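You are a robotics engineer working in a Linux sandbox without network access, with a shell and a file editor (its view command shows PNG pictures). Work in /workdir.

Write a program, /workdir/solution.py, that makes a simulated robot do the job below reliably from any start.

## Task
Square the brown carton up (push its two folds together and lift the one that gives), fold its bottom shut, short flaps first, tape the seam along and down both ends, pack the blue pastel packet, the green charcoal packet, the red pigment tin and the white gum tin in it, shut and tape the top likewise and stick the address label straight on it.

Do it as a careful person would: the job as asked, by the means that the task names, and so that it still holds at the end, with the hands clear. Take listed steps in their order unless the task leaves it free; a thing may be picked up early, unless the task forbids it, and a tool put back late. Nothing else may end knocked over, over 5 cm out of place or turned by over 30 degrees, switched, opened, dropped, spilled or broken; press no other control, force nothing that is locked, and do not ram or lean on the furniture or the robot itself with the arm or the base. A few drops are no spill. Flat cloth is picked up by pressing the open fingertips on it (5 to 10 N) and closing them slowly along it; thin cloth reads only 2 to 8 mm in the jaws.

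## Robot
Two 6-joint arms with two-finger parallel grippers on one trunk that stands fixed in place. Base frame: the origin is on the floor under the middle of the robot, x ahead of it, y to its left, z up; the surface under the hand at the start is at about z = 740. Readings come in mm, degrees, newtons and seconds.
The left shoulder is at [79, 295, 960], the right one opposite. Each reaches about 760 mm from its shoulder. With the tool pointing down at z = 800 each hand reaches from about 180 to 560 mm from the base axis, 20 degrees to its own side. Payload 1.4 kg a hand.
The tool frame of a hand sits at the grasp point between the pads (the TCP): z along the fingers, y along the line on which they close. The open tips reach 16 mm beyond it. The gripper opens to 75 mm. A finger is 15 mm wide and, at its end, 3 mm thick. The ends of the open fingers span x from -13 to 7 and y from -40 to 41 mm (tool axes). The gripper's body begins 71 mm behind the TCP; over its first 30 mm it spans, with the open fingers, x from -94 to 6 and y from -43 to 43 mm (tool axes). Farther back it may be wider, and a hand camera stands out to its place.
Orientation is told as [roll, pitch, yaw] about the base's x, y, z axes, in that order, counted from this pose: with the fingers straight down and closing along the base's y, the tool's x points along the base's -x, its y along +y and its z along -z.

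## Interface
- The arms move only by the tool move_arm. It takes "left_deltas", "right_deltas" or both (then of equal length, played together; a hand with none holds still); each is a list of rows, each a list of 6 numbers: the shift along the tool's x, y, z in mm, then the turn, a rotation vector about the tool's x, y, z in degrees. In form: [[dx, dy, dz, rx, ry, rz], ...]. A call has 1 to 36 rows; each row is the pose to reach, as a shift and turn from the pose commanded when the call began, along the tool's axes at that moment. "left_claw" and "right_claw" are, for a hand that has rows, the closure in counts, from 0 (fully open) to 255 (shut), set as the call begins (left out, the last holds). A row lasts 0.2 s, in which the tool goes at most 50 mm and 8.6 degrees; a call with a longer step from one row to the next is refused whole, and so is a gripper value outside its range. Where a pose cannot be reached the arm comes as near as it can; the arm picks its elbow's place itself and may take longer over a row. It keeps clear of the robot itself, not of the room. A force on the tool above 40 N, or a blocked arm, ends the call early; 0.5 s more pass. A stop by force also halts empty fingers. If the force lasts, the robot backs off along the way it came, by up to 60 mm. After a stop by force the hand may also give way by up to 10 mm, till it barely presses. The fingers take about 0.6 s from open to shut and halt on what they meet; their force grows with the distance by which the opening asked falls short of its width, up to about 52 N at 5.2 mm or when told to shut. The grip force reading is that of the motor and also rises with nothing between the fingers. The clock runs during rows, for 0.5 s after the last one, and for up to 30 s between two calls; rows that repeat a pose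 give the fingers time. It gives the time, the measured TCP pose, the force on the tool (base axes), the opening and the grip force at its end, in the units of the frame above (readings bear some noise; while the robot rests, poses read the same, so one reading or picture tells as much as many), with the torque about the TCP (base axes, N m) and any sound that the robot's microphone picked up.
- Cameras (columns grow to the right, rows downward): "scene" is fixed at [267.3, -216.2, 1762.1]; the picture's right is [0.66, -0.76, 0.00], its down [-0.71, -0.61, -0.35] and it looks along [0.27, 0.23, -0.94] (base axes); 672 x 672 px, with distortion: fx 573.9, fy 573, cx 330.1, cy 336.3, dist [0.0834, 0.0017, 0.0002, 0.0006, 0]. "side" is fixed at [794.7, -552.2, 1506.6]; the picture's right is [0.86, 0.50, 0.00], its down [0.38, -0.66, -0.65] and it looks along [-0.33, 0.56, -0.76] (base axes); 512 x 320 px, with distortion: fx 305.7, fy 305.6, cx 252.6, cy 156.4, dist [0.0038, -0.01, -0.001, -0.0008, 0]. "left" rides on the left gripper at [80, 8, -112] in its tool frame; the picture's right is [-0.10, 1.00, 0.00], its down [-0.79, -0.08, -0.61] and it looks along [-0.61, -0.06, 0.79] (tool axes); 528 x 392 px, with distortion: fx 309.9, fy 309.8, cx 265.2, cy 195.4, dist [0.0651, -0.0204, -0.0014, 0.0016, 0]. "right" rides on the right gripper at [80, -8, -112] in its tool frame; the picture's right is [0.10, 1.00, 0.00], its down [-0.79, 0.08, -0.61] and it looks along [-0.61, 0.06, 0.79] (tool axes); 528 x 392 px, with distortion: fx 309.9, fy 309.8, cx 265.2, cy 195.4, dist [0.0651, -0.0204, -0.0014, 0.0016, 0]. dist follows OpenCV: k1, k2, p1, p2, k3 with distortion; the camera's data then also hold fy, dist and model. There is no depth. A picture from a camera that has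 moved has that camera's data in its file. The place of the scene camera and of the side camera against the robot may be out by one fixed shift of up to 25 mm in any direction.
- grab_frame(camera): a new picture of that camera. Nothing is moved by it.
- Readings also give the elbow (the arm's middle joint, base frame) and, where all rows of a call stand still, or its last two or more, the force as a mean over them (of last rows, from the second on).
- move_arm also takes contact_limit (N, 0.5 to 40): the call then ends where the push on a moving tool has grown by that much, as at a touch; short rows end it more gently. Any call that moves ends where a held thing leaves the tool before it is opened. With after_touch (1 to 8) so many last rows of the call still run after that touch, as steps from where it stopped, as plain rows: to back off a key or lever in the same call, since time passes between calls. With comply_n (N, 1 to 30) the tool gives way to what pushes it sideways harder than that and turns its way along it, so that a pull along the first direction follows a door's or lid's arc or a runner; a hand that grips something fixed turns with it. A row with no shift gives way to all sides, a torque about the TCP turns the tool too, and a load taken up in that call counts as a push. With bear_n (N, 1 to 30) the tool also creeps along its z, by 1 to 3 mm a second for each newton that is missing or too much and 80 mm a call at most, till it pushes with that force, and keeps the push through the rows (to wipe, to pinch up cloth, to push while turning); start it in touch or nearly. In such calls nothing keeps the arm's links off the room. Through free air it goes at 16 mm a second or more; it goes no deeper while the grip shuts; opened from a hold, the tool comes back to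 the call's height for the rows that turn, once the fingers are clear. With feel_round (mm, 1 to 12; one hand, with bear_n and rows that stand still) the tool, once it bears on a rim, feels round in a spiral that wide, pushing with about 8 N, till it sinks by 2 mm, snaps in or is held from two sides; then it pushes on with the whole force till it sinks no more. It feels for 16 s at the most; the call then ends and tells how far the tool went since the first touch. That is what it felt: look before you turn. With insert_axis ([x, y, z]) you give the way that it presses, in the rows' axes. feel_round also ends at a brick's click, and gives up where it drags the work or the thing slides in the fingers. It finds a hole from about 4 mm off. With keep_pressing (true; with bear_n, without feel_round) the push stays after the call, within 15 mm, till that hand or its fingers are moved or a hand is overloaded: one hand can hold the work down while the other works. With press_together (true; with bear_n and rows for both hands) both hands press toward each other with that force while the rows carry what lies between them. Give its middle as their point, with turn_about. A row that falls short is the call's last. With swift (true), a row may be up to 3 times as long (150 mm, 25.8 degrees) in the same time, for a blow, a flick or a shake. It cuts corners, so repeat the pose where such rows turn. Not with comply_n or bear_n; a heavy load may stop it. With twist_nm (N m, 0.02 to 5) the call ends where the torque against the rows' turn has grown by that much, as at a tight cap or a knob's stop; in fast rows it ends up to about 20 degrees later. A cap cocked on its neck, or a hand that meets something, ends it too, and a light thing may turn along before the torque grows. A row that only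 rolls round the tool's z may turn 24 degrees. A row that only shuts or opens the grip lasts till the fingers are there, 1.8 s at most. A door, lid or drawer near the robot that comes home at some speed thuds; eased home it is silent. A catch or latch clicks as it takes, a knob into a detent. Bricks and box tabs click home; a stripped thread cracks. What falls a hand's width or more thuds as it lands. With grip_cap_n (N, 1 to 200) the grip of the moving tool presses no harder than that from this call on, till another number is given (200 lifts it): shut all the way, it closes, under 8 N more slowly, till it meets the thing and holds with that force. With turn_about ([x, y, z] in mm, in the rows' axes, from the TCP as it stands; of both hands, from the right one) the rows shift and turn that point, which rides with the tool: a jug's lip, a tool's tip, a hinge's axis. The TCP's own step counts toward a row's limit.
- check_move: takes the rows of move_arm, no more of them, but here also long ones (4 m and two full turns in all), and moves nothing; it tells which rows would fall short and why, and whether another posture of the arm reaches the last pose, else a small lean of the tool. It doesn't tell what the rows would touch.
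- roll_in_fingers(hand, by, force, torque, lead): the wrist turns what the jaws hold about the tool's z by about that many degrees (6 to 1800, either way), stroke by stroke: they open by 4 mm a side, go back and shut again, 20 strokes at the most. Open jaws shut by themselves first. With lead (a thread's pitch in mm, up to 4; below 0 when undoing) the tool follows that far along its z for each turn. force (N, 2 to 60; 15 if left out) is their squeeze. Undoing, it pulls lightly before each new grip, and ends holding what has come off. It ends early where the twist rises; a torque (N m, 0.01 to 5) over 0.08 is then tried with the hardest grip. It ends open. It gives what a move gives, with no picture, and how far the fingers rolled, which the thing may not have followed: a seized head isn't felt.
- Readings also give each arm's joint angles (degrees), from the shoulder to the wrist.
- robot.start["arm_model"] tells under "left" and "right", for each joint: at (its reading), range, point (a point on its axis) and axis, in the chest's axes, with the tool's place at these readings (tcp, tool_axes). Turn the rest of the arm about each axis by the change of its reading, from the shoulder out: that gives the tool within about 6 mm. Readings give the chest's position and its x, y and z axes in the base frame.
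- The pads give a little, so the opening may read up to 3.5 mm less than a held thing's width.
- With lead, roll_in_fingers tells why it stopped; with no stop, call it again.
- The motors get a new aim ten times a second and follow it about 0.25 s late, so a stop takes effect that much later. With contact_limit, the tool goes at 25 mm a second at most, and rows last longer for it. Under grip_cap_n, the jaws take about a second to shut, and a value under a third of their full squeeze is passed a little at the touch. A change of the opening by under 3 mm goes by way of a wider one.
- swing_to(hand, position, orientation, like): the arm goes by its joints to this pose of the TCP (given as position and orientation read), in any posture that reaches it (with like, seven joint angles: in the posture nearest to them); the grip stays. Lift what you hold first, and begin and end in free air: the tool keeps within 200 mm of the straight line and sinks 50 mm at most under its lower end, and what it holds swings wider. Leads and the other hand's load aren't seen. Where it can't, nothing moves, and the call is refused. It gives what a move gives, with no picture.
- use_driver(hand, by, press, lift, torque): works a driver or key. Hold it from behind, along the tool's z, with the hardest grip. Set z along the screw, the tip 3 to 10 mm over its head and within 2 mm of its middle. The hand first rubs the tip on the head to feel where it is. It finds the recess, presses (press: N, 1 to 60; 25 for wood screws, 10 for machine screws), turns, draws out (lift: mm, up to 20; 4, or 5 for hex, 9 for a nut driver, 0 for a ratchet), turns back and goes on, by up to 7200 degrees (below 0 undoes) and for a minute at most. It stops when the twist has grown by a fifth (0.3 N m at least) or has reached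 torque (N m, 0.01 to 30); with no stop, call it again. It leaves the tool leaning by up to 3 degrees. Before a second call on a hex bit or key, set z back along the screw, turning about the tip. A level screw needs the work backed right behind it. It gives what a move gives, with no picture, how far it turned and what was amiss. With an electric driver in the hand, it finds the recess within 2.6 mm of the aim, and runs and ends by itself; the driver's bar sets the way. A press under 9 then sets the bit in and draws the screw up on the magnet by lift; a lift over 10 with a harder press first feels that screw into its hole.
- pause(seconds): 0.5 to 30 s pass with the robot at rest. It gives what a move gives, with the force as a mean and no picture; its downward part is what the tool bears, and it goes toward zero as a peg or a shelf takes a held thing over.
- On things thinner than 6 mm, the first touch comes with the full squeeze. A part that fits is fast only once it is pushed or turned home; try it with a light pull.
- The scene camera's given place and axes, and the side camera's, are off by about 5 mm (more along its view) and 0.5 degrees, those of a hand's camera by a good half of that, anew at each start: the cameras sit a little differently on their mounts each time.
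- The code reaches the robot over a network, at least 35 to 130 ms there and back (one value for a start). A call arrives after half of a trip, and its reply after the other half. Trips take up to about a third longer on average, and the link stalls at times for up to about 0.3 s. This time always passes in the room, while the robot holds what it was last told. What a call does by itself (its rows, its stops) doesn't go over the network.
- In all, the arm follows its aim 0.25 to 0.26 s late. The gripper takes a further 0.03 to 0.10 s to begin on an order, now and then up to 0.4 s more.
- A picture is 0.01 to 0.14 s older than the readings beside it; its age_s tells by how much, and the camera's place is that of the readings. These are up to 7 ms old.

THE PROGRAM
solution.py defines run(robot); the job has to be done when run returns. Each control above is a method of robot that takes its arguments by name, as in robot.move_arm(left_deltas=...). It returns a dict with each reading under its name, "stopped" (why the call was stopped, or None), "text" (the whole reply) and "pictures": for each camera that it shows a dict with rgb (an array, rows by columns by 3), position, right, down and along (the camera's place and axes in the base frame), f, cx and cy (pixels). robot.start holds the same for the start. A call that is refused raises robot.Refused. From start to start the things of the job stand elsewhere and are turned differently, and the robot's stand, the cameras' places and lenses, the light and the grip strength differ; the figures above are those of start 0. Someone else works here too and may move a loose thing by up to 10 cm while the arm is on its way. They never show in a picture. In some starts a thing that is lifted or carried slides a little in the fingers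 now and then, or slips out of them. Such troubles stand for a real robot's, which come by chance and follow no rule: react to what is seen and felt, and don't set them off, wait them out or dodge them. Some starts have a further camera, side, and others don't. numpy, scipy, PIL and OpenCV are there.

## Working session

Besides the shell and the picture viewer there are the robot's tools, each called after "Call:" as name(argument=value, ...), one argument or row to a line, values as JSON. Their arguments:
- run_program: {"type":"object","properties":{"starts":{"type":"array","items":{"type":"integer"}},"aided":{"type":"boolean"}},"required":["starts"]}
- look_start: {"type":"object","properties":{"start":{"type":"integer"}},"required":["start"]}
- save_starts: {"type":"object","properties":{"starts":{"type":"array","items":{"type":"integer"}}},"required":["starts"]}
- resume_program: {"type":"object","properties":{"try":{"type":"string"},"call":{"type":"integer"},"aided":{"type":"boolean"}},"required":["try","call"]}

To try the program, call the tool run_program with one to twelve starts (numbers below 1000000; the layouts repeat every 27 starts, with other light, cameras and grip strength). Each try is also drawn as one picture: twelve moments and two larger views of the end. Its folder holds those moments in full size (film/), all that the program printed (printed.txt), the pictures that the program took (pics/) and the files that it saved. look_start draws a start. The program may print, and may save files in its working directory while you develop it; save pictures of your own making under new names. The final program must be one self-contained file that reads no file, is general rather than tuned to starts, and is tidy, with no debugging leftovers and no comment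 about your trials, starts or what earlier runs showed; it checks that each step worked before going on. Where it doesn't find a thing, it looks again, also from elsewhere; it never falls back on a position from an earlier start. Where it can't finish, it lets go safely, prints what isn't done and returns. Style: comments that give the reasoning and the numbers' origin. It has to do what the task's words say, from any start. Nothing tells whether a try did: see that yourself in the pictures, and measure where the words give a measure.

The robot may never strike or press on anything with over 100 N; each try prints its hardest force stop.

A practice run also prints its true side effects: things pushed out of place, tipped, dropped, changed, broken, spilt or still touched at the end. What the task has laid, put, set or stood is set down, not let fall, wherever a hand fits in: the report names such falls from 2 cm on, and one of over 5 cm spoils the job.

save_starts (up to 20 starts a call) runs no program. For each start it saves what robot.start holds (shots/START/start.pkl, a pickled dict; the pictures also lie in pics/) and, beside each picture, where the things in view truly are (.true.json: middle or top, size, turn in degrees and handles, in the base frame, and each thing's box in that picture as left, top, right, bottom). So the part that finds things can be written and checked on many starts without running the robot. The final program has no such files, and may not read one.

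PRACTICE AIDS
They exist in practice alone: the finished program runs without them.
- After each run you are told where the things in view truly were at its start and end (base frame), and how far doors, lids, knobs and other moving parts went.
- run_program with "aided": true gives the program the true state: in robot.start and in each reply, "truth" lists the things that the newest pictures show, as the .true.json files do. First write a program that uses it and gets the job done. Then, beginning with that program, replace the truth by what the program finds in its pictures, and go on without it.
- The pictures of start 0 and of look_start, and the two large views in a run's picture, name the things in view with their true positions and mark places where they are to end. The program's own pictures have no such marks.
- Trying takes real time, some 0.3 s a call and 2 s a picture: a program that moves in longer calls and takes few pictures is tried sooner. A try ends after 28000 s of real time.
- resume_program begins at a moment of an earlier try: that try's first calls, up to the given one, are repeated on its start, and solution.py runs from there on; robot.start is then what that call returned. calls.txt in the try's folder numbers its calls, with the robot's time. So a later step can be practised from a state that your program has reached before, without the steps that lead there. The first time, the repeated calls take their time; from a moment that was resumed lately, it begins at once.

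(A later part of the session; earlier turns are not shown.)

```bash
cd /workdir && cat src/20_arm.py src/35_things.py src/55_choosing.py
```

```text
# ---------------------------------------------------------------- the arms

HANDS = ("left", "right")
SIDE = {"left": -1, "right": 1}
# The six joints that move (the third reading is a dummy), their ranges, and the link lengths
# from robot.start["arm_model"].  The ranges of the first two are cut to keep the elbow off the trunk.
JOINTS = [0, 1, 3, 4, 5, 6]
RANGE = np.array([[-75, 110], [-38, 118], [2, 175], [-88, 88], [2, 178], [-118, 118]], float)
UPPER_ARM, FOREARM, FOREARM_CRANK, WRIST = 264.0, 252.25, 13.76, 74.0
FLANGE = vec(44, 0, 166.3)
DOWN = np.diag([-1.0, 1.0, -1.0])

Chain = namedtuple("Chain", "place axes points hinges")


def shoulder(hand):
    return vec(60, -300 * SIDE[hand], 960)


def nominal_chain(hand, q):
    """Tool pose, joint places and joint axes as the robot reckons them, for any array of postures."""
    s = SIDE[hand]
    q1, q2, q3, q4, q5, q6 = np.moveaxis(q, -1, 0)
    swing = rz(s * q1)
    out, across, up = np.moveaxis(swing, -1, 0)

    def link(length, angle):
        c, sn = cs(np.asarray(angle)[..., None])
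        return length * (sn * out + c * up)

    p1 = shoulder(hand) + 0 * out
    p2 = p1 + 20 * out
    p3 = p2 + link(UPPER_ARM, q2)
    p4 = p3 + link(FOREARM, q2 + q3 - FOREARM_CRANK)
    p5 = p4 + link(WRIST, q2 + q3 + q4)
    wrist = swing @ about(1, q2 + q3 + q4)
    R = wrist @ about(0, s * (q5 - 90)) @ rz(s * q6)
    return Chain(p5 + R @ FLANGE, R, np.stack([p1, p2, p3, p4, p5, p5], -2),
                 np.stack([s * up, across, across, across, s * wrist[..., 0], s * R[..., 2]], -2))


def nominal_joints(hand, place, R):
    """Joint angles for a tool pose, and by how many mm the arm could stretch further."""
    s = SIDE[hand]
    w = place - R @ FLANGE - shoulder(hand)
    swing = np.degrees(np.arctan2(w[..., 1], w[..., 0]))
    Q = rz(-swing) @ R
    pitch = wrap(np.degrees(np.arctan2(Q[..., 0, 2], Q[..., 2, 2])) - 120) + 120
    r = np.hypot(w[..., 0], w[..., 1]) - 20 - WRIST * cs(pitch)[1]
    z = w[..., 2] - WRIST * cs(pitch)[0]
    span = np.hypot(r, z)
    bend = np.arccos(np.clip((span ** 2 - UPPER_ARM ** 2 - FOREARM ** 2) / (2 * UPPER_ARM * FOREARM), -1, 1))
    q2 = np.degrees(np.arctan2(r, z) - np.arctan2(FOREARM * np.sin(bend), UPPER_ARM + FOREARM * np.cos(bend)))
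    q3 = np.degrees(bend) + FOREARM_CRANK
    q5 = 90 + s * np.degrees(np.arcsin(np.clip(-Q[..., 1, 2], -1, 1)))
    q6 = s * np.degrees(np.arctan2(Q[..., 1, 0], Q[..., 1, 1]))
    return np.stack([s * swing, q2, q3, pitch - q2 - q3, q5, q6], -1), UPPER_ARM + FOREARM - span


def torques(chain, point, force):
    """Joint torques in N m from a force at a point."""
    return (np.cross(chain.hinges, point[..., None, :] - chain.points) * np.asarray(force)[..., None, :]).sum(-1) / 1000


def gravity_torques(chain, load):
    """Torques from the arm's own weight (rough link weights in N) and from a load (weight, place in the tool)."""
    P = chain.points
    total = torques(chain, chain.place + chain.axes @ vec(-35, 0, -100), -7 * Z)
    total += torques(chain, chain.place + chain.axes @ load[1], -load[0] * Z)
    for k, weight in ((4, 4.6), (3, 8.5), (2, 12.0)):
        total += torques(chain, (P[..., k - 1, :] + P[..., k, :]) / 2, -weight * Z) * (np.arange(6) < k)
    return total


NO_LOAD, NOTHING = (0.0, ORIGIN), np.zeros((0, 4))
# Where the hand cameras are said to sit, in the tool's axes.
MOUNT = {"left": (vec(80, 7.8, -111.5), from_rotvec(vec(-28.47, -31.35, 91.73))),
         "right": (vec(80, -7.8, -111.5), from_rotvec(vec(-30.55, -27.72, 81.14)))}
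# The true hand lies off the read one.  The errors that explain this, to about 1 mm and 0.2 degrees:
# six joint offsets, shift and tilt of the arm's foot, shift and tilt of the camera, and the
# bending of joints 2 to 5 in degrees per N m.  Their usual values and spreads:
ERRORS = vec(0, 0, 0, 0, 0, 0, 0, 0, -3, 0, -0.8, 0, 0, 0, 0, 0, 0, 0, 0.06, 0.1, 0.2, 0.5)
ERROR_SPREAD = vec(1, 1, 1.2, 2.7, 2.7, 2.7, 11, 4, 4, 0.4, 0.5, 0.2, 1.8, 1.8, 1.8, 0.35, 0.35, 0.35,
                   0.05, 0.12, 0.3, 0.4)


def hand_balls(opening):
    """Balls (x, y, z, radius in the tool's axes) that cover the gripper and its camera, fingertips first."""
    # For each distance from the tip: the radius, and the places along the finger's breadth.
    rows = ((4, 3, (-3, 4)), (14, 4, (-15, -6, 3)), (28, 5, (-29, -13, 2)), (43, 8, (-42, -21, -1)),
            (59, 11, (-68, -36, -4)))
    fingers = [(x, s * (opening / 2 + r - 1), 16 - t, r) for t, r, xs in rows for x in xs for s in (-1, 1)]
    plate = [(x, y, -81, 20) for x in (-74, -44, -14) for y in (-23, 23)]
    corners = [(x, y, z, 7) for x in (-87, -1) for y in (-36, 36) for z in (-67, -94)]
    motor = [(-44, 0, z, 33) for z in (-125, -165)]
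    camera = [(15, 0, -122, 12), (45, 0, -122, 12), (82, 0, -120, 25)]
    return vec(*fingers, *plate, *corners, *motor, *camera)


TIP_BALLS = 10
TIP = vec(0, 0, 16)


class Arm:
    """One arm: its true geometry as far as it is known, and what it holds."""

    def __init__(self, hand):
        self.hand = hand
        self.errors = ERRORS.copy()
        self.opening = 75.0
        self.point = TIP            # the point in the tool's axes that goals refer to
        self.load = NO_LOAD
        self.held = NOTHING         # balls that cover what it holds

    def bending(self, q, errors, load):
        torque = gravity_torques(nominal_chain(self.hand, q), load)
        give = np.concatenate([0 * errors[..., :1], errors[..., 18:], 0 * errors[..., :1]], -1)
        # The last joints also have a little play, taken up on the side to which gravity pulls.
        return errors[..., :6] + give * torque + vec(0, 0, 0, 0.05, 0.1, 0.2) * np.tanh(torque / 0.05)

    def chain(self, q, errors=None, load=None):
        """The true arm at the read joint angles q."""
        errors = self.errors if errors is None else errors
        c = nominal_chain(self.hand, q + self.bending(q, errors, load or self.load))
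        tilt, foot = from_rotvec(errors[..., 9:12]), shoulder(self.hand)
        shift = foot + errors[..., 6:9] - tilt @ foot
        return Chain(apply(tilt, c.place) + shift, tilt @ c.axes,
                     c.points @ transposed(tilt) + shift[..., None, :], c.hinges @ transposed(tilt))

    def pose(self, q):
        c = self.chain(q)
        return c.place + c.axes @ self.point, c.axes

    def camera(self, q, errors=None, load=None):
        errors = self.errors if errors is None else errors
        return stepped(chained(self.chain(q, errors, load), MOUNT[self.hand]), errors[..., 12:18])

    def joints(self, place, R):
        """Read joint angles that truly give the pose, and their margin to the arm's limits in degrees."""
        back, foot = from_rotvec(self.errors[9:12]).T, shoulder(self.hand)
        place = (place - R @ self.point - foot - self.errors[6:9]) @ back.T + foot
        q, stretch = nominal_joints(self.hand, place, back @ R + 0 * place[..., None])
        q = q - self.bending(q - self.errors[:6], self.errors, self.load)
        return q, np.minimum(np.minimum(q - RANGE[:, 0], RANGE[:, 1] - q).min(-1), stretch / 2)

    def balls(self, q, opening=None):
        """Centres and radii of balls that cover the hand, what it holds and the arm."""
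        c = self.chain(q)
        own = np.vstack([hand_balls(self.opening if opening is None else opening), self.held])
        P = c.points
        # The root of the upper arm is left out: it sits on the bench and can reach nothing else.
        links = [P[..., k, :] + t * (P[..., k + 1, :] - P[..., k, :])
                 for k, ts in ((1, (0.6, 0.8, 1)), (2, np.arange(1, 7) / 6), (3, (1,))) for t in ts]
        centres = np.concatenate([c.place[..., None, :] + own[:, :3] @ transposed(c.axes), np.stack(links, -2)], -2)
        return centres, np.r_[own[:, 3], np.full(len(links), 42.0)]


# The carton's own axes: x along the long walls, y from the front wall to the back wall, z from the
# bottom to the top.  The sizes are inner ones, as the walls hinge at their inner faces.
LENGTH, WIDTH, HEIGHT, BOARD, FLAP = 240.0, 170.0, 101.0, 3.5, 86.0
FLAT_CORNER = 2.0


def carton_side(length, hinge, slit):
    half = length / 2
    return (block(-half, half, -BOARD / 2, BOARD / 2, -hinge, hinge), hinge,
            block(slit - half, half - slit, -BOARD / 2, BOARD / 2, 0, FLAP))


# Front, right, back, left.  The short flaps hinge one board lower, so that the long ones lie on them.
SIDES = [carton_side(LENGTH, HEIGHT / 2, 4), carton_side(WIDTH, HEIGHT / 2 - BOARD, 3)] * 2
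CORNER, BOTTOM, TOP = 0, slice(1, 5), slice(5, 9)


def carton_parts(pose, shape):
    """shape: the angle between the front and left walls, then the folds of the bottom and the top flaps."""
    corner = shape[CORNER]
    end = WIDTH / 2 * vec(*cs(corner), 0)
    walls = ((-end, 0), (LENGTH / 2 * X, corner), (end, 180), (-LENGTH / 2 * X, 180 + corner))
    parts = []
    for (middle, angle), (wall, hinge, flap), bottom, top in zip(walls, SIDES, shape[BOTTOM], shape[TOP]):
        R = rz(angle)
        frame = chained(pose, (middle - BOARD / 2 * R[:, 1], R))
        parts += [Part(wall, frame, "brown"),
                  Part(flap, chained(frame, (-hinge * Z, about(0, bottom + 180))), "brown"),
                  Part(flap, chained(frame, (hinge * Z, about(0, -top))), "brown")]
    return parts


def lying_carton_parts(pose, shape):
    """The carton on its front wall.  The pose is that wall's middle on the table, x toward the right fold."""
    upright = chained(pose, (BOARD * Z, about(0, 90)))
    return carton_parts(chained(upright, (WIDTH / 2 * vec(*cs(shape[CORNER]), 0), np.eye(3))), shape)


def rigid(*pieces):
    """The build function of a thing made of fixed (shape, colour) pieces."""
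    return lambda pose, shape: [Part(piece, pose, colour) for piece, colour in pieces]


# The goods, each from the middle of its foot; x runs along a packet.
GOODS = {"blue packet": rigid((block(-50, 50, -27, 27, 0, 24), "blue")),
         "green packet": rigid((block(-55, 55, -17, 17, 0, 22), "green")),
         "red tin": rigid((drum(0, 0, 24, 0, 42), None), (drum(0, 0, 24, 35, 42), "red"),
                          (drum(0, 0, 19, 41.8, 42.2), "white")),
         "white tin": rigid((drum(0, 0, 21, 0, 36), "pale"), (drum(0, 0, 21, 35.6, 36), "white"))}
# The tape gun, from the middle of its roller: x from the handle to the nose, z up as it lies on its side.
gun_parts = rigid((block(-295, -168, 23, 44, -14.5, 14.5), "red"), (drum(-107, 60.5, 54, -24, 24), "orange"),
                  (drum(-107, 60.5, 37, 24, 24.4), "red"), (drum(-107, 60.5, 37, -24.4, -24), "red"),
                  (drum(0, 0, 11, 25, 25.4), "black"), (drum(0, 0, 11, -25.4, -25), "black"),
                  (block(-60, 12, -12, 30, -26, 26), None), (block(-185, -160, 40, 80, -29, -20), None))
GUN_HEIGHT = 29
# The label from its middle, and the feeder from the middle of its foot; y runs from the label's free end.
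LABEL = block(-38, 38, -57, 57, -0.3, 0.3)
label_parts = rigid((LABEL, "white"))
feeder_parts = rigid((block(-58, 58, -50, 58, 0, 74), "black"), (block(-38, 38, -83, 31, 74.7, 75.3), "white"))
LABEL_ON_FEEDER = (vec(0, -26, 75), np.eye(3))
# The instruction card is found by a strip along its lower edge, from which it leans back by 30 degrees.
card_foot_parts = rigid((block(-210, 210, 0, 50, 0, 2), "white"))


def card_parts(pose, shape):
    return [Part(block(-215, 215, -3, 30, 0, 305), chained(pose, (ORIGIN, about(0, -30))), None)]


# ---------------------------------------------------------------- choosing postures

def cone(direction, spread, count=9000):
    """Orientations whose fingers point within so many degrees of a direction, and a liking that is -1 at the rim."""
    share, round_it, roll = np.random.default_rng(0).random((3, count))
    return axes_from(direction, vec(1, 2, 3)) @ rz(360 * round_it) @ about(0, spread * share ** 0.5) @ rz(360 * roll), -share


def grid(*values):
    return [a.ravel() for a in np.meshgrid(*values, indexing="ij")]


def ease(arm, places, axes, room, opening=0, touching=False):
    """How well the arm takes poses: 0 at best, down to -2 near its limits or the room, and -inf beyond them."""
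    q, margin = arm.joints(places, axes)
    able = margin > 1
    centres, radii = arm.balls(q[able], opening)
    # The hand is placed by its tip, so more clearance is wanted the farther a part is from that.
    wanted = np.minimum(1 + 0.06 * norm(centres - arm.pose(q[able])[0][:, None]), 12)
    spare = (room.gaps(centres, radii) / wanted)[:, touching * TIP_BALLS:].min(-1) - 1
    score = np.full(margin.shape, -np.inf)
    score[able] = np.where(spare > 0, np.minimum(margin[able] / 10, 1) + np.minimum(spare, 1) - 2, -np.inf)
    return score


def best_of(scores, what):
    if not np.isfinite(scores).any():
        raise GiveUp(f"no posture was found to {what}")
    return np.unravel_index(np.argmax(scores), np.shape(scores))


def steer(arm, places, rooms, cones):
    """Orientations, as steady as may be, in which the shut fingertips alone touch each of the places in turn."""
    layers = []
    for place, room, (choices, liking) in zip(places, rooms, cones):
        score = ease(arm, place, choices, room, touching=True) + liking
        best_of(score, f"bring the {arm.hand} fingertips to {place.round()}")
        kept = np.argsort(-score)[:min(900, np.isfinite(score).sum())]
        # A turn of 10 degrees between two places, of the tool or of the wrist's joints, weighs as much as 0.3 of ease.
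        marks = np.c_[2 * choices[kept].reshape(-1, 9), arm.joints(place, choices[kept])[0][:, 3:] / 45]
        total, source = score[kept], None
        if layers:
            before = layers[-1]
            steps = before[2][:, None] - cdist(before[1], marks, "sqeuclidean")
            total, source = total + steps.max(0), steps.argmax(0)
        layers.append((choices[kept], marks, total, source))
    k, way = np.argmax(layers[-1][2]), []
    for kept, _, _, source in layers[::-1]:
        way.insert(0, kept[k])
        k = None if source is None else source[k]
    return way


def fence(place, away):
    """A wall through the place that keeps a hand from going the given (level) way, where the other hand works."""
    return Part(block(0, 200, -150, 150, -500, 600), (place, rz(heading(away))), None)
```

```bash
cd /workdir && cat src/60_scene.py src/65_places.py
```

```text
# ---------------------------------------------------------------- looking

# Joint angles at which an arm waits out of the way, over its own end of the table.
ASIDE = vec(-50, -12, 95, 55, 90, 0)
ORIENTATIONS = cone(-Z, 95, 13000)[0]


def patch(x, y, depth, breadth):
    """A grid of points on the table."""
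    return vec(*[(x + i * depth / 2, y + j * breadth / 2, TABLE + 20) for i in (-1, 0, 1) for j in (-1, -0.3, 0.3, 1)])


# Until the things are found, the hands keep out of all the space that they might fill.
UNKNOWN_ROOM = Room([fixed(block(150, 1200, -900, 900, 0, 810)), fixed(block(500, 1200, -300, 500, 0, 830)),
                     fixed(block(640, 1200, -900, 900, 0, 1020))])
CARTON_AREA, GUN_AREA = patch(430, -200, 330, 520), patch(450, -530, 380, 200)
NEAR_GOODS_AREA, FAR_GOODS_AREA = patch(400, 170, 320, 520), patch(620, 100, 300, 460)


def resting(build, height=0, shape=()):
    return Thing(build, ((TABLE + height) * Z, np.eye(3)), shape)


# What is searched for: a sample of the thing, and the headings that it may have.
SOUGHT = {"carton": (resting(lying_carton_parts, 0, [FLAT_CORNER] + [0] * 8), np.arange(-150, -29, 4)),
          "gun": (resting(gun_parts, GUN_HEIGHT), np.arange(-60, 90, 5)),
          "label": (resting(label_parts, 75), np.arange(-175, 0, 6)),
          **{name: (resting(build), np.arange(0, 180, 10) if "packet" in name else [0]) for name, build in GOODS.items()}}


def sliding(thing, shift, turn):
    """The spread of a thing that can only slide and turn on the table."""
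    return np.r_[shift, shift, 0, 0, 0, turn, np.zeros(len(thing.shape))]


class Scene:
    """The robot and all that it knows of the table."""

    def __init__(self, robot):
        self.body = Body(robot)
        self.eyes = Eyes(self.body.arms)
        self.things = {}
        self.edges = None           # x of the table's front edge, y of its left edge
        self.rng = np.random.default_rng(0)
        self.first_views = {hand: self.view_of(hand, robot.start) for hand in HANDS}

    def parts(self, *without):
        return [part for name, thing in self.things.items() if name not in without for part in thing.parts()]

    def room(self, *without):
        return Room(self.parts(*without))

    def view_of(self, hand, reply):
        body = self.body
        return View(reply["pictures"][hand], body.arms[hand], body.q(hand), body.opening(hand),
                    [body.arms[other(hand)].balls(body.q(other(hand)))])

    def picture(self, hand):
        return self.view_of(hand, self.body.robot.grab_frame(camera=hand))

    def vantage(self, hand, points, room, distances=(230, 420), unlike=()):
        """A free posture, not far off, from which the camera sees the points, and differently from earlier views."""
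        body, lens, n = self.body, self.first_views[hand], len(ORIENTATIONS)
        arm, axes = body.arms[hand], ORIENTATIONS @ MOUNT[hand][1]
        # The lower half of the picture is mostly filled by the fingers.
        sight = apply(axes, unit(self.rng.uniform((-0.3, -0.4, 1), (0.3, -0.05, 1), (n, 3))))
        eye = points.mean(0) - sight * self.rng.uniform(*distances, (n, 1))
        q, margin = arm.joints(eye + apply(ORIENTATIONS, arm.point - MOUNT[hand][0]), ORIENTATIONS)
        q, eye, axes, sight = (a[(margin > 4) & (sight[:, 2] < -0.45)] for a in (q, eye, axes, sight))
        seen = lens.shows(*lens.project((ORIGIN, np.eye(3)), (points - eye[:, None]) @ axes))
        merit = -0.5 * sight[:, 2] - np.abs(q - body.drives[hand].aim).max(1) / 250
        if unlike:
            merit += np.min([norm(sight - unit(points.mean(0) - self.eyes.camera(view)[0])).clip(max=0.7)
                             + (norm((q - view.q)[:, :5]) / 60 + 2 * (view.hand != hand)).clip(max=1.3)
                             for view in unlike], 0)
        free = body.gap_function(hand, room, body.drives[other(hand)].aim)
        others = body.arms[other(hand)].balls(body.q(other(hand)))
        best = np.argsort(-merit - 3 * seen.mean(1))[:500]
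        best = best[free(q[best]) > 30][:120]
        if not len(best):
            raise GiveUp(f"the {hand} hand finds no place to look from")
        rays = points[:, None] + np.linspace(0.12, 0.9, 14)[:, None] * (eye[best, None, None] - points[:, None])
        clear = (room.gaps(rays, 0).min(-1) > 6) & (ball_gap((rays, np.zeros(14)), others) > 10)
        return q[best[np.argmax(merit[best] + 3 * (seen[best] & clear).mean(1))]]

    def look(self, hand, points, room=None, **wishes):
        room = room or self.room()
        for tries_left in (2, 1, 0):
            try:
                self.body.travel({hand: self.vantage(hand, points, room, **wishes)}, room)
                return self.picture(hand)
            except GiveUp:
                if not tries_left:
                    raise

    def step_aside(self, *hands):
        self.body.travel({hand: ASIDE for hand in hands}, self.room())

    def search(self, name, views, learn=False, spread=(7, 5)):
        """Search the whole table for a thing, and note where it is.  False if the views do not show it."""
        sample, yaws = SOUGHT[name]
        spread = sliding(sample, spread[0], spread[1] * (len(yaws) > 1))
        for guess, score in candidates(self.eyes, views, sample, yaws, self.edges, self.parts(name)):
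            found = self.eyes.fit(guess, views, spread, learn) if score > 0.3 else guess
            if found.share > 0.48:
                self.things[name] = found
                return True
        return False

    def hunt(self, name, views, areas, room=None, **wishes):
        """Search the views for a thing, then further ones of the (hand, area)s till it shows."""
        for hand, area in [*areas, (None, None)]:
            if self.search(name, views, **wishes):
                return
            if hand:
                self.body.travel({other(hand): ASIDE}, room or self.room())
                views.append(self.look(hand, area, room, distances=(280, 480), unlike=views))
        raise GiveUp(f"the {name} was not found")

    def confirm(self, name, *hands):
        """Take a thing's place anew from where the hands are.  False if it had to be found elsewhere."""
        old, views = self.things[name], [self.picture(hand) for hand in hands]
        found = self.eyes.fit(old, views, sliding(old, 5, 4 * (len(SOUGHT[name][1]) > 1)))
        if found.share > 0.5 and norm(found.place - old.place) < 14:
            self.things[name] = found
            return True
        corners = np.vstack([corners_of(part) for part in old.parts()])
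        around = patch(*corners.mean(0)[:2], *(np.ptp(corners, axis=0)[:2] + 160))
        views.append(self.look(hands[-1], around, unlike=views))
        self.hunt(name, views, [(hands[0], around), ("left", NEAR_GOODS_AREA), ("left", FAR_GOODS_AREA),
                                ("right", CARTON_AREA), ("right", GUN_AREA)])
        return False


def survey(scene):
    """Find everything, from postures that differ enough to tell the arms' errors as well."""
    views = list(scene.first_views.values())
    for hand, areas in (("right", [CARTON_AREA] * 3 + [FAR_GOODS_AREA, CARTON_AREA, CARTON_AREA, GUN_AREA, GUN_AREA]),
                        ("left", [NEAR_GOODS_AREA, FAR_GOODS_AREA] * 2 + [CARTON_AREA] * 4)):
        scene.body.travel({other(hand): ASIDE}, UNKNOWN_ROOM)
        for area in areas:
            views.append(scene.look(hand, area, UNKNOWN_ROOM, distances=(330, 520), unlike=views))
    interpret(scene, views)


def interpret(scene, views):
    eyes, things = scene.eyes, scene.things
    # The flat carton is large enough to be found while the cameras' poses are still some degrees off.
    scene.edges = table_edges(eyes, views)[0] + 15, 600
    scene.hunt("carton", views, [("left", CARTON_AREA), ("right", CARTON_AREA)], UNKNOWN_ROOM, learn=True, spread=(20, 5))
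    scene.edges = table_edges(eyes, views)
    scene.hunt("gun", views, [("right", GUN_AREA)] * 2, UNKNOWN_ROOM, learn=True)
    # Sunlight on the table can look as white as the card, so only the back right is searched for it.
    back_right = scene.edges[0] + 330, 80
    foot, _ = next(candidates(eyes, views, resting(card_foot_parts), np.arange(-111, -68, 3), back_right, scene.parts()))
    things["card"] = Thing(card_parts, foot.pose)
    elsewhere = [("left", FAR_GOODS_AREA), ("left", NEAR_GOODS_AREA), ("right", FAR_GOODS_AREA), ("right", CARTON_AREA)]
    scene.hunt("label", views, elsewhere, UNKNOWN_ROOM, learn=True)
    things["feeder"] = Thing(feeder_parts, chained(things["label"].pose, inverse(LABEL_ON_FEEDER)))
    for name in GOODS:
        scene.hunt(name, views, elsewhere, UNKNOWN_ROOM)
    things["carton"] = eyes.fit(things["carton"], views, sliding(things["carton"], 5, 2))


# ---------------------------------------------------------------- where to work

def free_plan(outlines, edges=(0, 1000)):
    """A function that tells how far points are from the convex hulls of the outlines and from the table's edges."""
    free = ((PLAN[..., 0] > edges[0]) & (PLAN[..., 1] < edges[1])).astype(np.uint8)
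    for points in outlines:
        cv2.fillConvexPoly(free, cv2.convexHull(((points - PLAN[0, 0])[:, 1::-1] / CELL).round().astype(np.int32)), 0)
    distances = CELL * cv2.distanceTransform(free, cv2.DIST_L2, 5)

    def gap(points):
        cells = ((points - PLAN[0, 0])[..., :2] / CELL).round().astype(int).clip(0, np.array(free.shape) - 1)
        return distances[cells[..., 0], cells[..., 1]]
    return gap


def on_table(x, y, yaw):
    return np.stack(np.broadcast_arrays(x, y, TABLE), -1), rz(yaw)


def carried(pose, points):
    return pose[0][..., None, :] + points @ transposed(pose[1])


# The outline of the flat carton, and of that with room for a fingertip beside each fold.
FLAT_OUTLINE = vec(*[(x, y, 0) for x in np.linspace(-120, 290, 18) for y in (-137, 137)],
                   *[(x, y, 0) for x in (-120, 290) for y in np.linspace(-137, 137, 12)])
SQUARING_OUTLINE = np.vstack([FLAT_OUTLINE, [(x, y, 0) for x in (-175, 325) for y in (-40, 0, 40)]])
FOOTPRINT = block(-124, 124, -89, 89, 0, 1).corners
# At this heading the right hand can lead the gun along the whole seam while the left one holds the carton.
TAPING_HEADING = -38


def squaring_merit(scene, x, y, yaw):
    """How well the flat carton lies for both hands, and so that the right one can get at its bottom flaps after."""
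    gap = free_plan([corners_of(part) for part in scene.parts("carton", *GOODS)])
    clear = gap(carried(on_table(x, y, yaw), SQUARING_OUTLINE)).min(-1)
    return (np.minimum(clear - 22, 0) / 10 + np.minimum(x - max(430, scene.edges[0] + 75), 0) / 25
            - ((x - 440) / 70) ** 2 - ((y + 70) / 75) ** 2 - ((yaw + 88) / 14) ** 2)


def choose_places(scene):
    """Where the carton is squared, folded and taped, and where the left hand can reach down into it."""
    x, y, yaw = grid(np.arange(380, 500, 6.0), np.arange(-160, 30, 8.0), np.arange(-100, -69, 3.0))
    k = np.argmax(squaring_merit(scene, x, y, yaw))
    scene.squaring_spot = on_table(x[k], y[k], yaw[k])
    scene.taping_spot = on_table(max(400, scene.edges[0] + 120), -70, TAPING_HEADING)
    # Pointing straight down, the left hand reaches 470 mm from its shoulder; its end wall lies 120 mm nearer.
    x = max(390, scene.edges[0] + 92)
    scene.packing_spot, scene.folding_spot = (on_table(x, 300 - np.sqrt(max(0, reach ** 2 - (x - 60) ** 2)), -90)
                                              for reach in (450, 520))


def carton_zones(scene):
    """The parts of the table that the carton is going to pass over."""
    squaring = np.vstack([carried(pose, SQUARING_OUTLINE) for pose in (scene.squaring_spot, scene.things["carton"].pose)])
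    working = np.vstack([carried(pose, FOOTPRINT) for pose in (scene.folding_spot, scene.taping_spot, scene.packing_spot)])
    return [squaring, working] if scene.things["carton"].build is lying_carton_parts else [working]
```

```bash
cd /workdir && cat src/70_goods.py src/80_folding.py
```

```text
# ---------------------------------------------------------------- sliding things over the table

# Of cardboard or tin on the table, as the hands feel it.
TABLE_FRICTION = 0.4


def drag_ways(scene, name, tips, target):
    """For each hand, the places and orientations of its fingertips as they slide a thing to the target pose."""
    thing, ways = scene.things[name], {}
    poses = list(zip(*poses_between(thing.pose, target, 3)))
    for hand, tip in tips.items():
        places = [carried(pose, tip)[0] for pose in poses]
        rooms = [scene.parts(name) + thing.build(pose, thing.shape) for pose in poses]
        if len(tips) == 2:
            for room, place, pose in zip(rooms, places, poses):
                far = carried(pose, tips[other(hand)])[0]
                room.append(fence((place + far) / 2, far - place))
        ways[hand] = list(zip(places, steer(scene.body.arms[hand], places, map(Room, rooms), [cone(-Z, 70)] * 3)))
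    return ways


def drag(scene, name, tips, target, press):
    """Slide a thing to the target pose by shut fingertips that press on it at tips (its own axes)."""
    body, ways = scene.body, drag_ways(scene, name, tips, target)
    above = {hand: Goal(way[0][0] + 45 * Z, way[0][1]) for hand, way in ways.items()}
    body.travel({**dict.fromkeys(HANDS, ASIDE), **above}, scene.room(), dict.fromkeys(tips, 75))
    before = scene.things[name].pose
    if not scene.confirm(name, *tips):
        raise GiveUp(f"the {name} was no longer in its place")
    shift = scene.things[name].place - before[0]
    body.move({hand: Goal(way[0][0] + shift + 15 * Z) for hand, way in ways.items()}, dict.fromkeys(tips, 0), rows=5)
    body.settle(*tips)
    body.move({hand: [Goal(way[0][0] + shift + 3 * Z), Goal(way[0][0] + shift, None, -press * Z)]
               for hand, way in ways.items()}, rows=3)
    pushes = {hand: TABLE_FRICTION * (press + 0.7) * unit(way[-1][0] - way[0][0] + 1e-6) - press * Z
              for hand, way in ways.items()}
    body.move({hand: [Goal(way[0][0] + shift, None, pushes[hand]), *[Goal(*key, pushes[hand]) for key in way[1:]],
                      Goal(*way[-1], -press * Z)] for hand, way in ways.items()}, step=8, rows=3)
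    # The lean of the soft arms is taken back before they lift, or they would flick the thing on.
    ends = {hand: body.pose(hand)[0] for hand in tips}
    body.move({hand: [Goal(ends[hand], None, -press * Z), Goal(ends[hand] + 4 * Z), Goal(ends[hand] + 50 * Z)]
               for hand in tips}, rows=2)
    moved = np.mean([ends[hand] - way[-1][0] for hand, way in ways.items()], 0) * vec(1, 1, 0)
    scene.things[name] = Thing(scene.things[name].build, (target[0] + moved, target[1]), scene.things[name].shape)
    for hand in tips:
        body.grip(hand, 75)
    scene.confirm(name, *tips)


# ---------------------------------------------------------------- handling the goods

# Firm enough for things of about 1 N, and a good deal less than the jaws' full squeeze on a cardboard packet.
GOODS_GRIP = 22


def extent(name):
    """Length, width and height of one of the goods."""
    return 2 * resting(GOODS[name]).parts()[0].shape.half


def foot(name):
    """Points round the foot of one of the goods, in its own axes."""
    ring = rz(np.arange(0, 360, 22.5))[:, :, 0]
    return (ring if "tin" in name else ring / np.abs(ring).max(1)[:, None]) * extent(name) / 2


def grasps(name):
    """Poses of the fingertips on one of the goods (own axes), and the hand's lean in each."""
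    yaw, lean = grid(np.arange(0, 360, 5 if "tin" in name else 180), np.arange(-60, 61, 3))
    axes, (c, s), height = rz(yaw) @ about(1, lean) @ DOWN, cs(np.abs(lean)), extent(name)[2]
    # The ends of the pads are to lie on the sides, over the middle, with the tips 5 mm clear of the table.
    # At a great lean the camera comes down to the table, and the grasp has to be higher.
    level = np.max([0 * s + height - 26, 5 + 7 * s, np.minimum(82 * s - 136 * c + 38, height - 6)], 0)
    return (9 * axes[:, :, 2] * vec(1, 1, 0) + np.outer(level, Z), axes), np.abs(lean)


def jaws_for(name):
    return min(75, extent(name)[1] + 24)


def grasp_merits(scene, hand, name, pose=None):
    poses, lean = grasps(name)
    places, axes = chained(pose or scene.things[name].pose, poses)
    scores = [ease(scene.body.arms[hand], places + up * Z, axes, scene.room(name), jaws_for(name)) for up in (0, 55)]
    return np.min(scores, 0) - (lean / 45) ** 2


def check_hold(scene, hand, name):
    # The pads give, so the opening reads up to 3.5 mm less than the width.
    if not -7 < scene.body.opening(hand) - extent(name)[1] < 3:
        raise GiveUp(f"the {name} is not in the fingers")


def take(scene, hand, name, suits=0):
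    """Pick one of the goods up with the best grasp that suits what follows.  Gives the grasp."""
    body, poses = scene.body, grasps(name)[0]
    k = best_of(grasp_merits(scene, hand, name) + suits, f"take the {name}")
    grasp = poses[0][k], poses[1][k]
    place, axes = chained(scene.things[name].pose, grasp)
    body.travel({other(hand): ASIDE, hand: Goal(place + 55 * Z, axes)}, scene.room(), {hand: jaws_for(name)})
    if not scene.confirm(name, hand):
        raise GiveUp(f"the {name} was no longer in its place")
    place, axes = chained(scene.things[name].pose, grasp)
    body.move({hand: Goal(place + 38 * Z, axes)}, rows=2)
    body.settle(hand)
    body.move({hand: Goal(place)}, step=9)
    body.grip(hand, 0, rows=5, grip_cap_n=GOODS_GRIP)
    body.arms[hand].held = np.c_[carried(inverse(grasp), foot(name)) + TIP, np.ones(16)]
    body.move({hand: Goal(place + 16 * Z)}, step=8)
    check_hold(scene, hand, name)
    return grasp


def set_down(scene, hand, name, pose, grasp):
    """Lower what the hand holds to the pose, let it go and draw the fingers up clear of it."""
    body = scene.body
    place, axes = chained(pose, grasp)
    body.move({hand: Goal(place + 12 * Z, axes)}, step=15)
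    body.settle(hand)
    body.move({hand: Goal(place - Z, axes, -Z)}, step=5)
    check_hold(scene, hand, name)
    body.grip(hand, extent(name)[1] + 12)
    body.arms[hand].held = NOTHING
    scene.things[name] = Thing(GOODS[name], pose)
    body.move({hand: Goal(place + 45 * Z)}, step=12)


def parking_merit(scene, name, pose):
    """Above 0 where one of the goods is out of the carton's way and the left hand can take it from straight above."""
    points = carried(pose, foot(name))
    from_things = free_plan([corners_of(part) for part in scene.parts(name, "carton")])(points).min(-1)
    from_zones = free_plan(carton_zones(scene), scene.edges)(points).min(-1)
    reach = norm((pose[0] - shoulder("left"))[..., :2])
    return np.min([(from_things - 16) / 20, (from_zones - 18) / 20, (470 - reach) / 30, (reach - 250) / 30], 0)


def shift_good(scene, hand, name):
    """Carry one of the goods to a parking place or, with the right hand, to where the left one can take over."""
    body, arm, old = scene.body, scene.body.arms[hand], scene.things[name]
    grasp = take(scene, hand, name)
    poses = on_table(*grid(np.arange(220, 640, 10.0), np.arange(-50, 520, 10.0), np.arange(0, 360, 15.0)))
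    if hand == "left":
        # Filling the table from its left edge leaves the most room for the others.
        spare, liking = parking_merit(scene, name, poses), poses[0][:, 1] / 400
    else:
        gap = free_plan([corners_of(part) for part in scene.parts(name)], scene.edges)
        spare = (gap(carried(poses, foot(name))).min(-1) - 10) / 20
        liking = -norm((poses[0] - shoulder("left"))[:, :2]).clip(min=470) / 60
    places, axes = chained(poses, grasp)
    q, margin = arm.joints(places, axes)
    merit = np.where((spare > 0) & (margin > 2), 2 * spare.clip(max=1) + liking, -np.inf)
    merit -= np.abs(q - body.q(hand)).max(1) / 150
    best = np.argsort(-merit)[:1500]
    held, arm.held = arm.held, NOTHING
    scores = merit[best] + np.min([ease(arm, places[best] + up * Z, axes[best], scene.room(name), jaws_for(name))
                                   for up in (0, 45)], 0)
    arm.held = held
    if not np.isfinite(scores).any():
        set_down(scene, hand, name, old.pose, grasp)
        raise GiveUp(f"there was no room to put the {name} aside")
    k = best[np.argmax(scores)]
    body.carry_low(hand, Goal(places[k], axes[k]), scene.room(name))
    set_down(scene, hand, name, (poses[0][k], poses[1][k]), grasp)


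def draw_near(scene, name):
    """Slide one of the goods by the shortest clear line to where a hand can grasp it."""
    thing = scene.things[name]
    gap = free_plan([corners_of(part) for part in scene.parts(name)], scene.edges)
    now = gap(carried(thing.pose, foot(name))).min()
    for length, hand, bend in zip(*grid(np.arange(30, 200, 20), HANDS, [0, 25, -25, 50, -50, 80, -80])):
        way = rz(heading(shoulder(hand) - thing.place) + bend)[:, 0]
        target, short = (thing.place + length * way, thing.axes), (thing.place + (length - 15) * way, thing.axes)
        if (gap(carried(poses_between(thing.pose, target, 12), foot(name))).min() > min(now - 3, 12)
                and min(grasp_merits(scene, hand, name, pose).max() for pose in (target, short)) > -2.5):
            # Pressed well behind its middle, a tin is further from tipping forward.
            tips = {hand: (extent(name)[2] * Z - 10 * way @ thing.axes)[None]}
            try:
                drag_ways(scene, name, tips, target)
            except GiveUp:
                continue
            return drag(scene, name, tips, target, 4.5)
    raise GiveUp(f"the {name} is out of reach")


def park(scene, name):
    """See that one of the goods lies ready for packing, out of the carton's way."""
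    for _ in range(4):
        if parking_merit(scene, name, scene.things[name].pose) > -0.25:
            return
        # What the right hand takes has to be picked up once more, so the left one may strain a little further.
        merits = [grasp_merits(scene, hand, name).max() - 1.0 * (hand == "right") for hand in HANDS]
        if np.isfinite(merits).any():
            shift_good(scene, HANDS[np.argmax(merits)], name)
        else:
            draw_near(scene, name)
    raise GiveUp(f"the {name} could not be put aside")


# ---------------------------------------------------------------- moving and folding the standing carton

def carrying_ways(scene, poses):
    """Places and orientations of the shut fingertips that go through the poses with the end walls, and their ease."""
    thing, ways, scores = scene.things["carton"], {}, []
    rooms = [Room(scene.parts("carton") + thing.build(pose, thing.shape)) for pose in poses]
    # The axis through the fingertips passes through the carton's centre of gravity, so that it does not swing.
    volumes = [(part.shape.half.prod(), corners_of(part).mean(0)) for part in thing.parts()]
    level = (np.average([middle for _, middle in volumes], 0, [volume for volume, _ in volumes]) - thing.place) @ thing.axes
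    for hand in HANDS:
        own, score = cone(-SIDE[hand] * X, 70)
        places = [pose[0] + pose[1] @ vec(SIDE[hand] * (LENGTH / 2 + BOARD + 4), *level[1:]) for pose in poses]
        worst = np.zeros(len(own))
        for place, pose, room in zip(places, poses, rooms):
            able = np.isfinite(worst)
            worst[able] = np.minimum(worst[able], ease(scene.body.arms[hand], place, pose[1] @ own[able], room, touching=True))
        k = best_of(score + worst, f"press on the carton's {hand} end")
        ways[hand] = [(place, pose[1] @ own[k]) for place, pose in zip(places, poses)]
        scores.append((score + worst)[k])
    return ways, min(scores)


def carry_carton(scene, poses, squeeze=6):
    """Take the carton through the poses, its end walls pressed between the hands."""
    body, thing = scene.body, scene.things["carton"]
    ways = carrying_ways(scene, poses)[0]

    def at(k, gap=0, push=0):
        inward = {hand: -SIDE[hand] * poses[k][1][:, 0] for hand in HANDS}
        return {hand: Goal(ways[hand][k][0] - gap * inward[hand], ways[hand][k][1], push * inward[hand]) for hand in HANDS}

    def follow(*stages, **options):
        body.move({hand: [stage[hand] for stage in stages] for hand in HANDS}, **options)

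    body.travel(at(0, 25), scene.room(), dict.fromkeys(HANDS, 0))
    body.settle(*HANDS)
    follow(at(0, 6), at(0), at(0, 0, squeeze), rows=3)
    follow(*[at(k, 0, squeeze) for k in range(1, len(poses))], step=10, rows=3)
    scene.things["carton"] = Thing(thing.build, poses[-1], thing.shape)
    follow(at(-1), at(-1, 8), at(-1, 25), rows=3)


def slide_to(scene, spot, within):
    """See that the standing carton is at the spot, to within so many mm at its ends."""
    for _ in range(3):
        thing = scene.things["carton"]
        target = spot[0] + (thing.place[2] - TABLE) * Z, spot[1]
        if norm(carried(thing.pose, FOOTPRINT) - carried(target, FOOTPRINT)).max() < within:
            return
        carry_carton(scene, list(zip(*poses_between(thing.pose, target, 4))))
        see_carton(scene)


def quarter_turn(thing, spot):
    """Poses in which the carton is lifted just clear of the table, rolled away from the robot, and set down at the spot."""
    corners = carried(inverse(thing.pose), carton_corners(thing))
    rolls = np.r_[0, np.linspace(0, 90, 7), 90]
    axes = rz(rolls / 90 * wrap(heading(spot[1][:, 0]) - heading(thing.axes[:, 0]))) @ thing.axes @ about(0, -rolls)
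    heights = TABLE - (axes @ corners.T)[:, 2].min(1) + np.r_[0, np.full(7, 15), 0]
    places = thing.place + np.outer(rolls / 90, spot[0] - thing.place)
    return list(zip(np.c_[places[:, :2], heights], axes))


# How a pair of flaps is creased: which flap each hand takes, and at some of its angles the fingertips' distance
# from the hinge, the hand's lean, how far it may stray from that, and the push that such board needs.
# A crease springs back by over a third, so the short flaps go right in to the wall to lie level afterward.
Creasing = namedtuple("Creasing", "flaps angles radii leans spreads pushes")
SHORT = Creasing({"left": 3, "right": 1}, *vec((0, 64, 35, 45, 1.5), (25, 64, 35, 45, 2), (50, 64, 32, 45, 2.6),
                                               (75, 63, 28, 45, 3.1), (100, 61, 25, 40, 3.7), (125, 58, 20, 30, 4.2),
                                               (150, 58, 12, 22, 4.8), (162, 58, 8, 22, 5)).T)
LONG = Creasing({"left": 2, "right": 0}, *vec(*[(angle, 64, 45, 70, 2 + angle / 13) for angle in range(0, 91, 15)]).T)


def folded(thing, creasing, angle):
    shape = thing.shape.copy()
    shape[TOP][list(creasing.flaps.values())] = angle
    return Thing(thing.build, thing.pose, shape)


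def folding_ways(scene, creasing):
    """For each hand the places, orientations and pushing directions of its fingertips on its flap."""
    thing, ways = scene.things["carton"], {}
    for hand, k in creasing.flaps.items():
        frames = [folded(thing, creasing, angle).parts()[3 * k + 2].pose for angle in creasing.angles]
        inward = thing.parts()[3 * k].pose[1][:, 1]
        places = [frame[0] + frame[1] @ vec(0, -7, radius) for frame, radius in zip(frames, creasing.radii)]
        # The fingers may lie along the flap that they bend, so it is reckoned a little further on.
        rooms = [Room([*scene.parts("carton"), *folded(thing, creasing, angle + 6).parts(), fence(thing.place, inward)])
                 for angle in creasing.angles]
        cones = [cone(cs(lean)[1] * inward - cs(lean)[0] * Z, spread) for lean, spread in zip(creasing.leans, creasing.spreads)]
        ways[hand] = list(zip(places, steer(scene.body.arms[hand], places, rooms, cones), [frame[1][:, 1] for frame in frames]))
    return ways


def crease(scene, creasing):
    """Bend two opposite flaps at once, so that the two pushes cancel, and hold them till the creases have set."""
    body, ways = scene.body, folding_ways(scene, creasing)
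    angles, pushes = creasing.angles, creasing.pushes

    def at(k, push=0, gap=0):
        return {hand: Goal(way[k][0] - gap * way[k][2], way[k][1], push * way[k][2]) for hand, way in ways.items()}

    def follow(*stages, **options):
        body.move({hand: [stage[hand] for stage in stages] for hand in HANDS}, **options)

    # A flap may lean outward, or be bent part of the way already.
    least = scene.things["carton"].shape[TOP][list(creasing.flaps.values())].min()
    first = max(0, np.searchsorted(angles, least) - 1)
    body.travel(at(first, gap=20 + 1.2 * max(0, -least)), scene.room(), dict.fromkeys(HANDS, 0))
    body.settle(*HANDS)
    follow(at(first, gap=5), rows=3)
    extra = 0
    for k in [*range(first + 1, len(angles)), -1]:
        follow(at(k, pushes[k] + extra), rows=4)
        # The stiffness of the board is not known beforehand: what the hands lag behind is made up for.
        extra += np.clip(0.15 * np.mean([(way[k][0] - body.pose(hand)[0]) @ way[k][2] for hand, way in ways.items()]), -2, 2)
    body.wait(5)
    rest = 0.62 * angles[-1]
    back = [k for k in range(len(angles) - 1)[::-1] if angles[k] > rest - 30]
    follow(*[at(k, 0.4 * pushes[k] * (angles[k] > rest + 10), 4) for k in back], at(back[-1], gap=25), rows=3)
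    scene.things["carton"] = folded(scene.things["carton"], creasing, rest)
```

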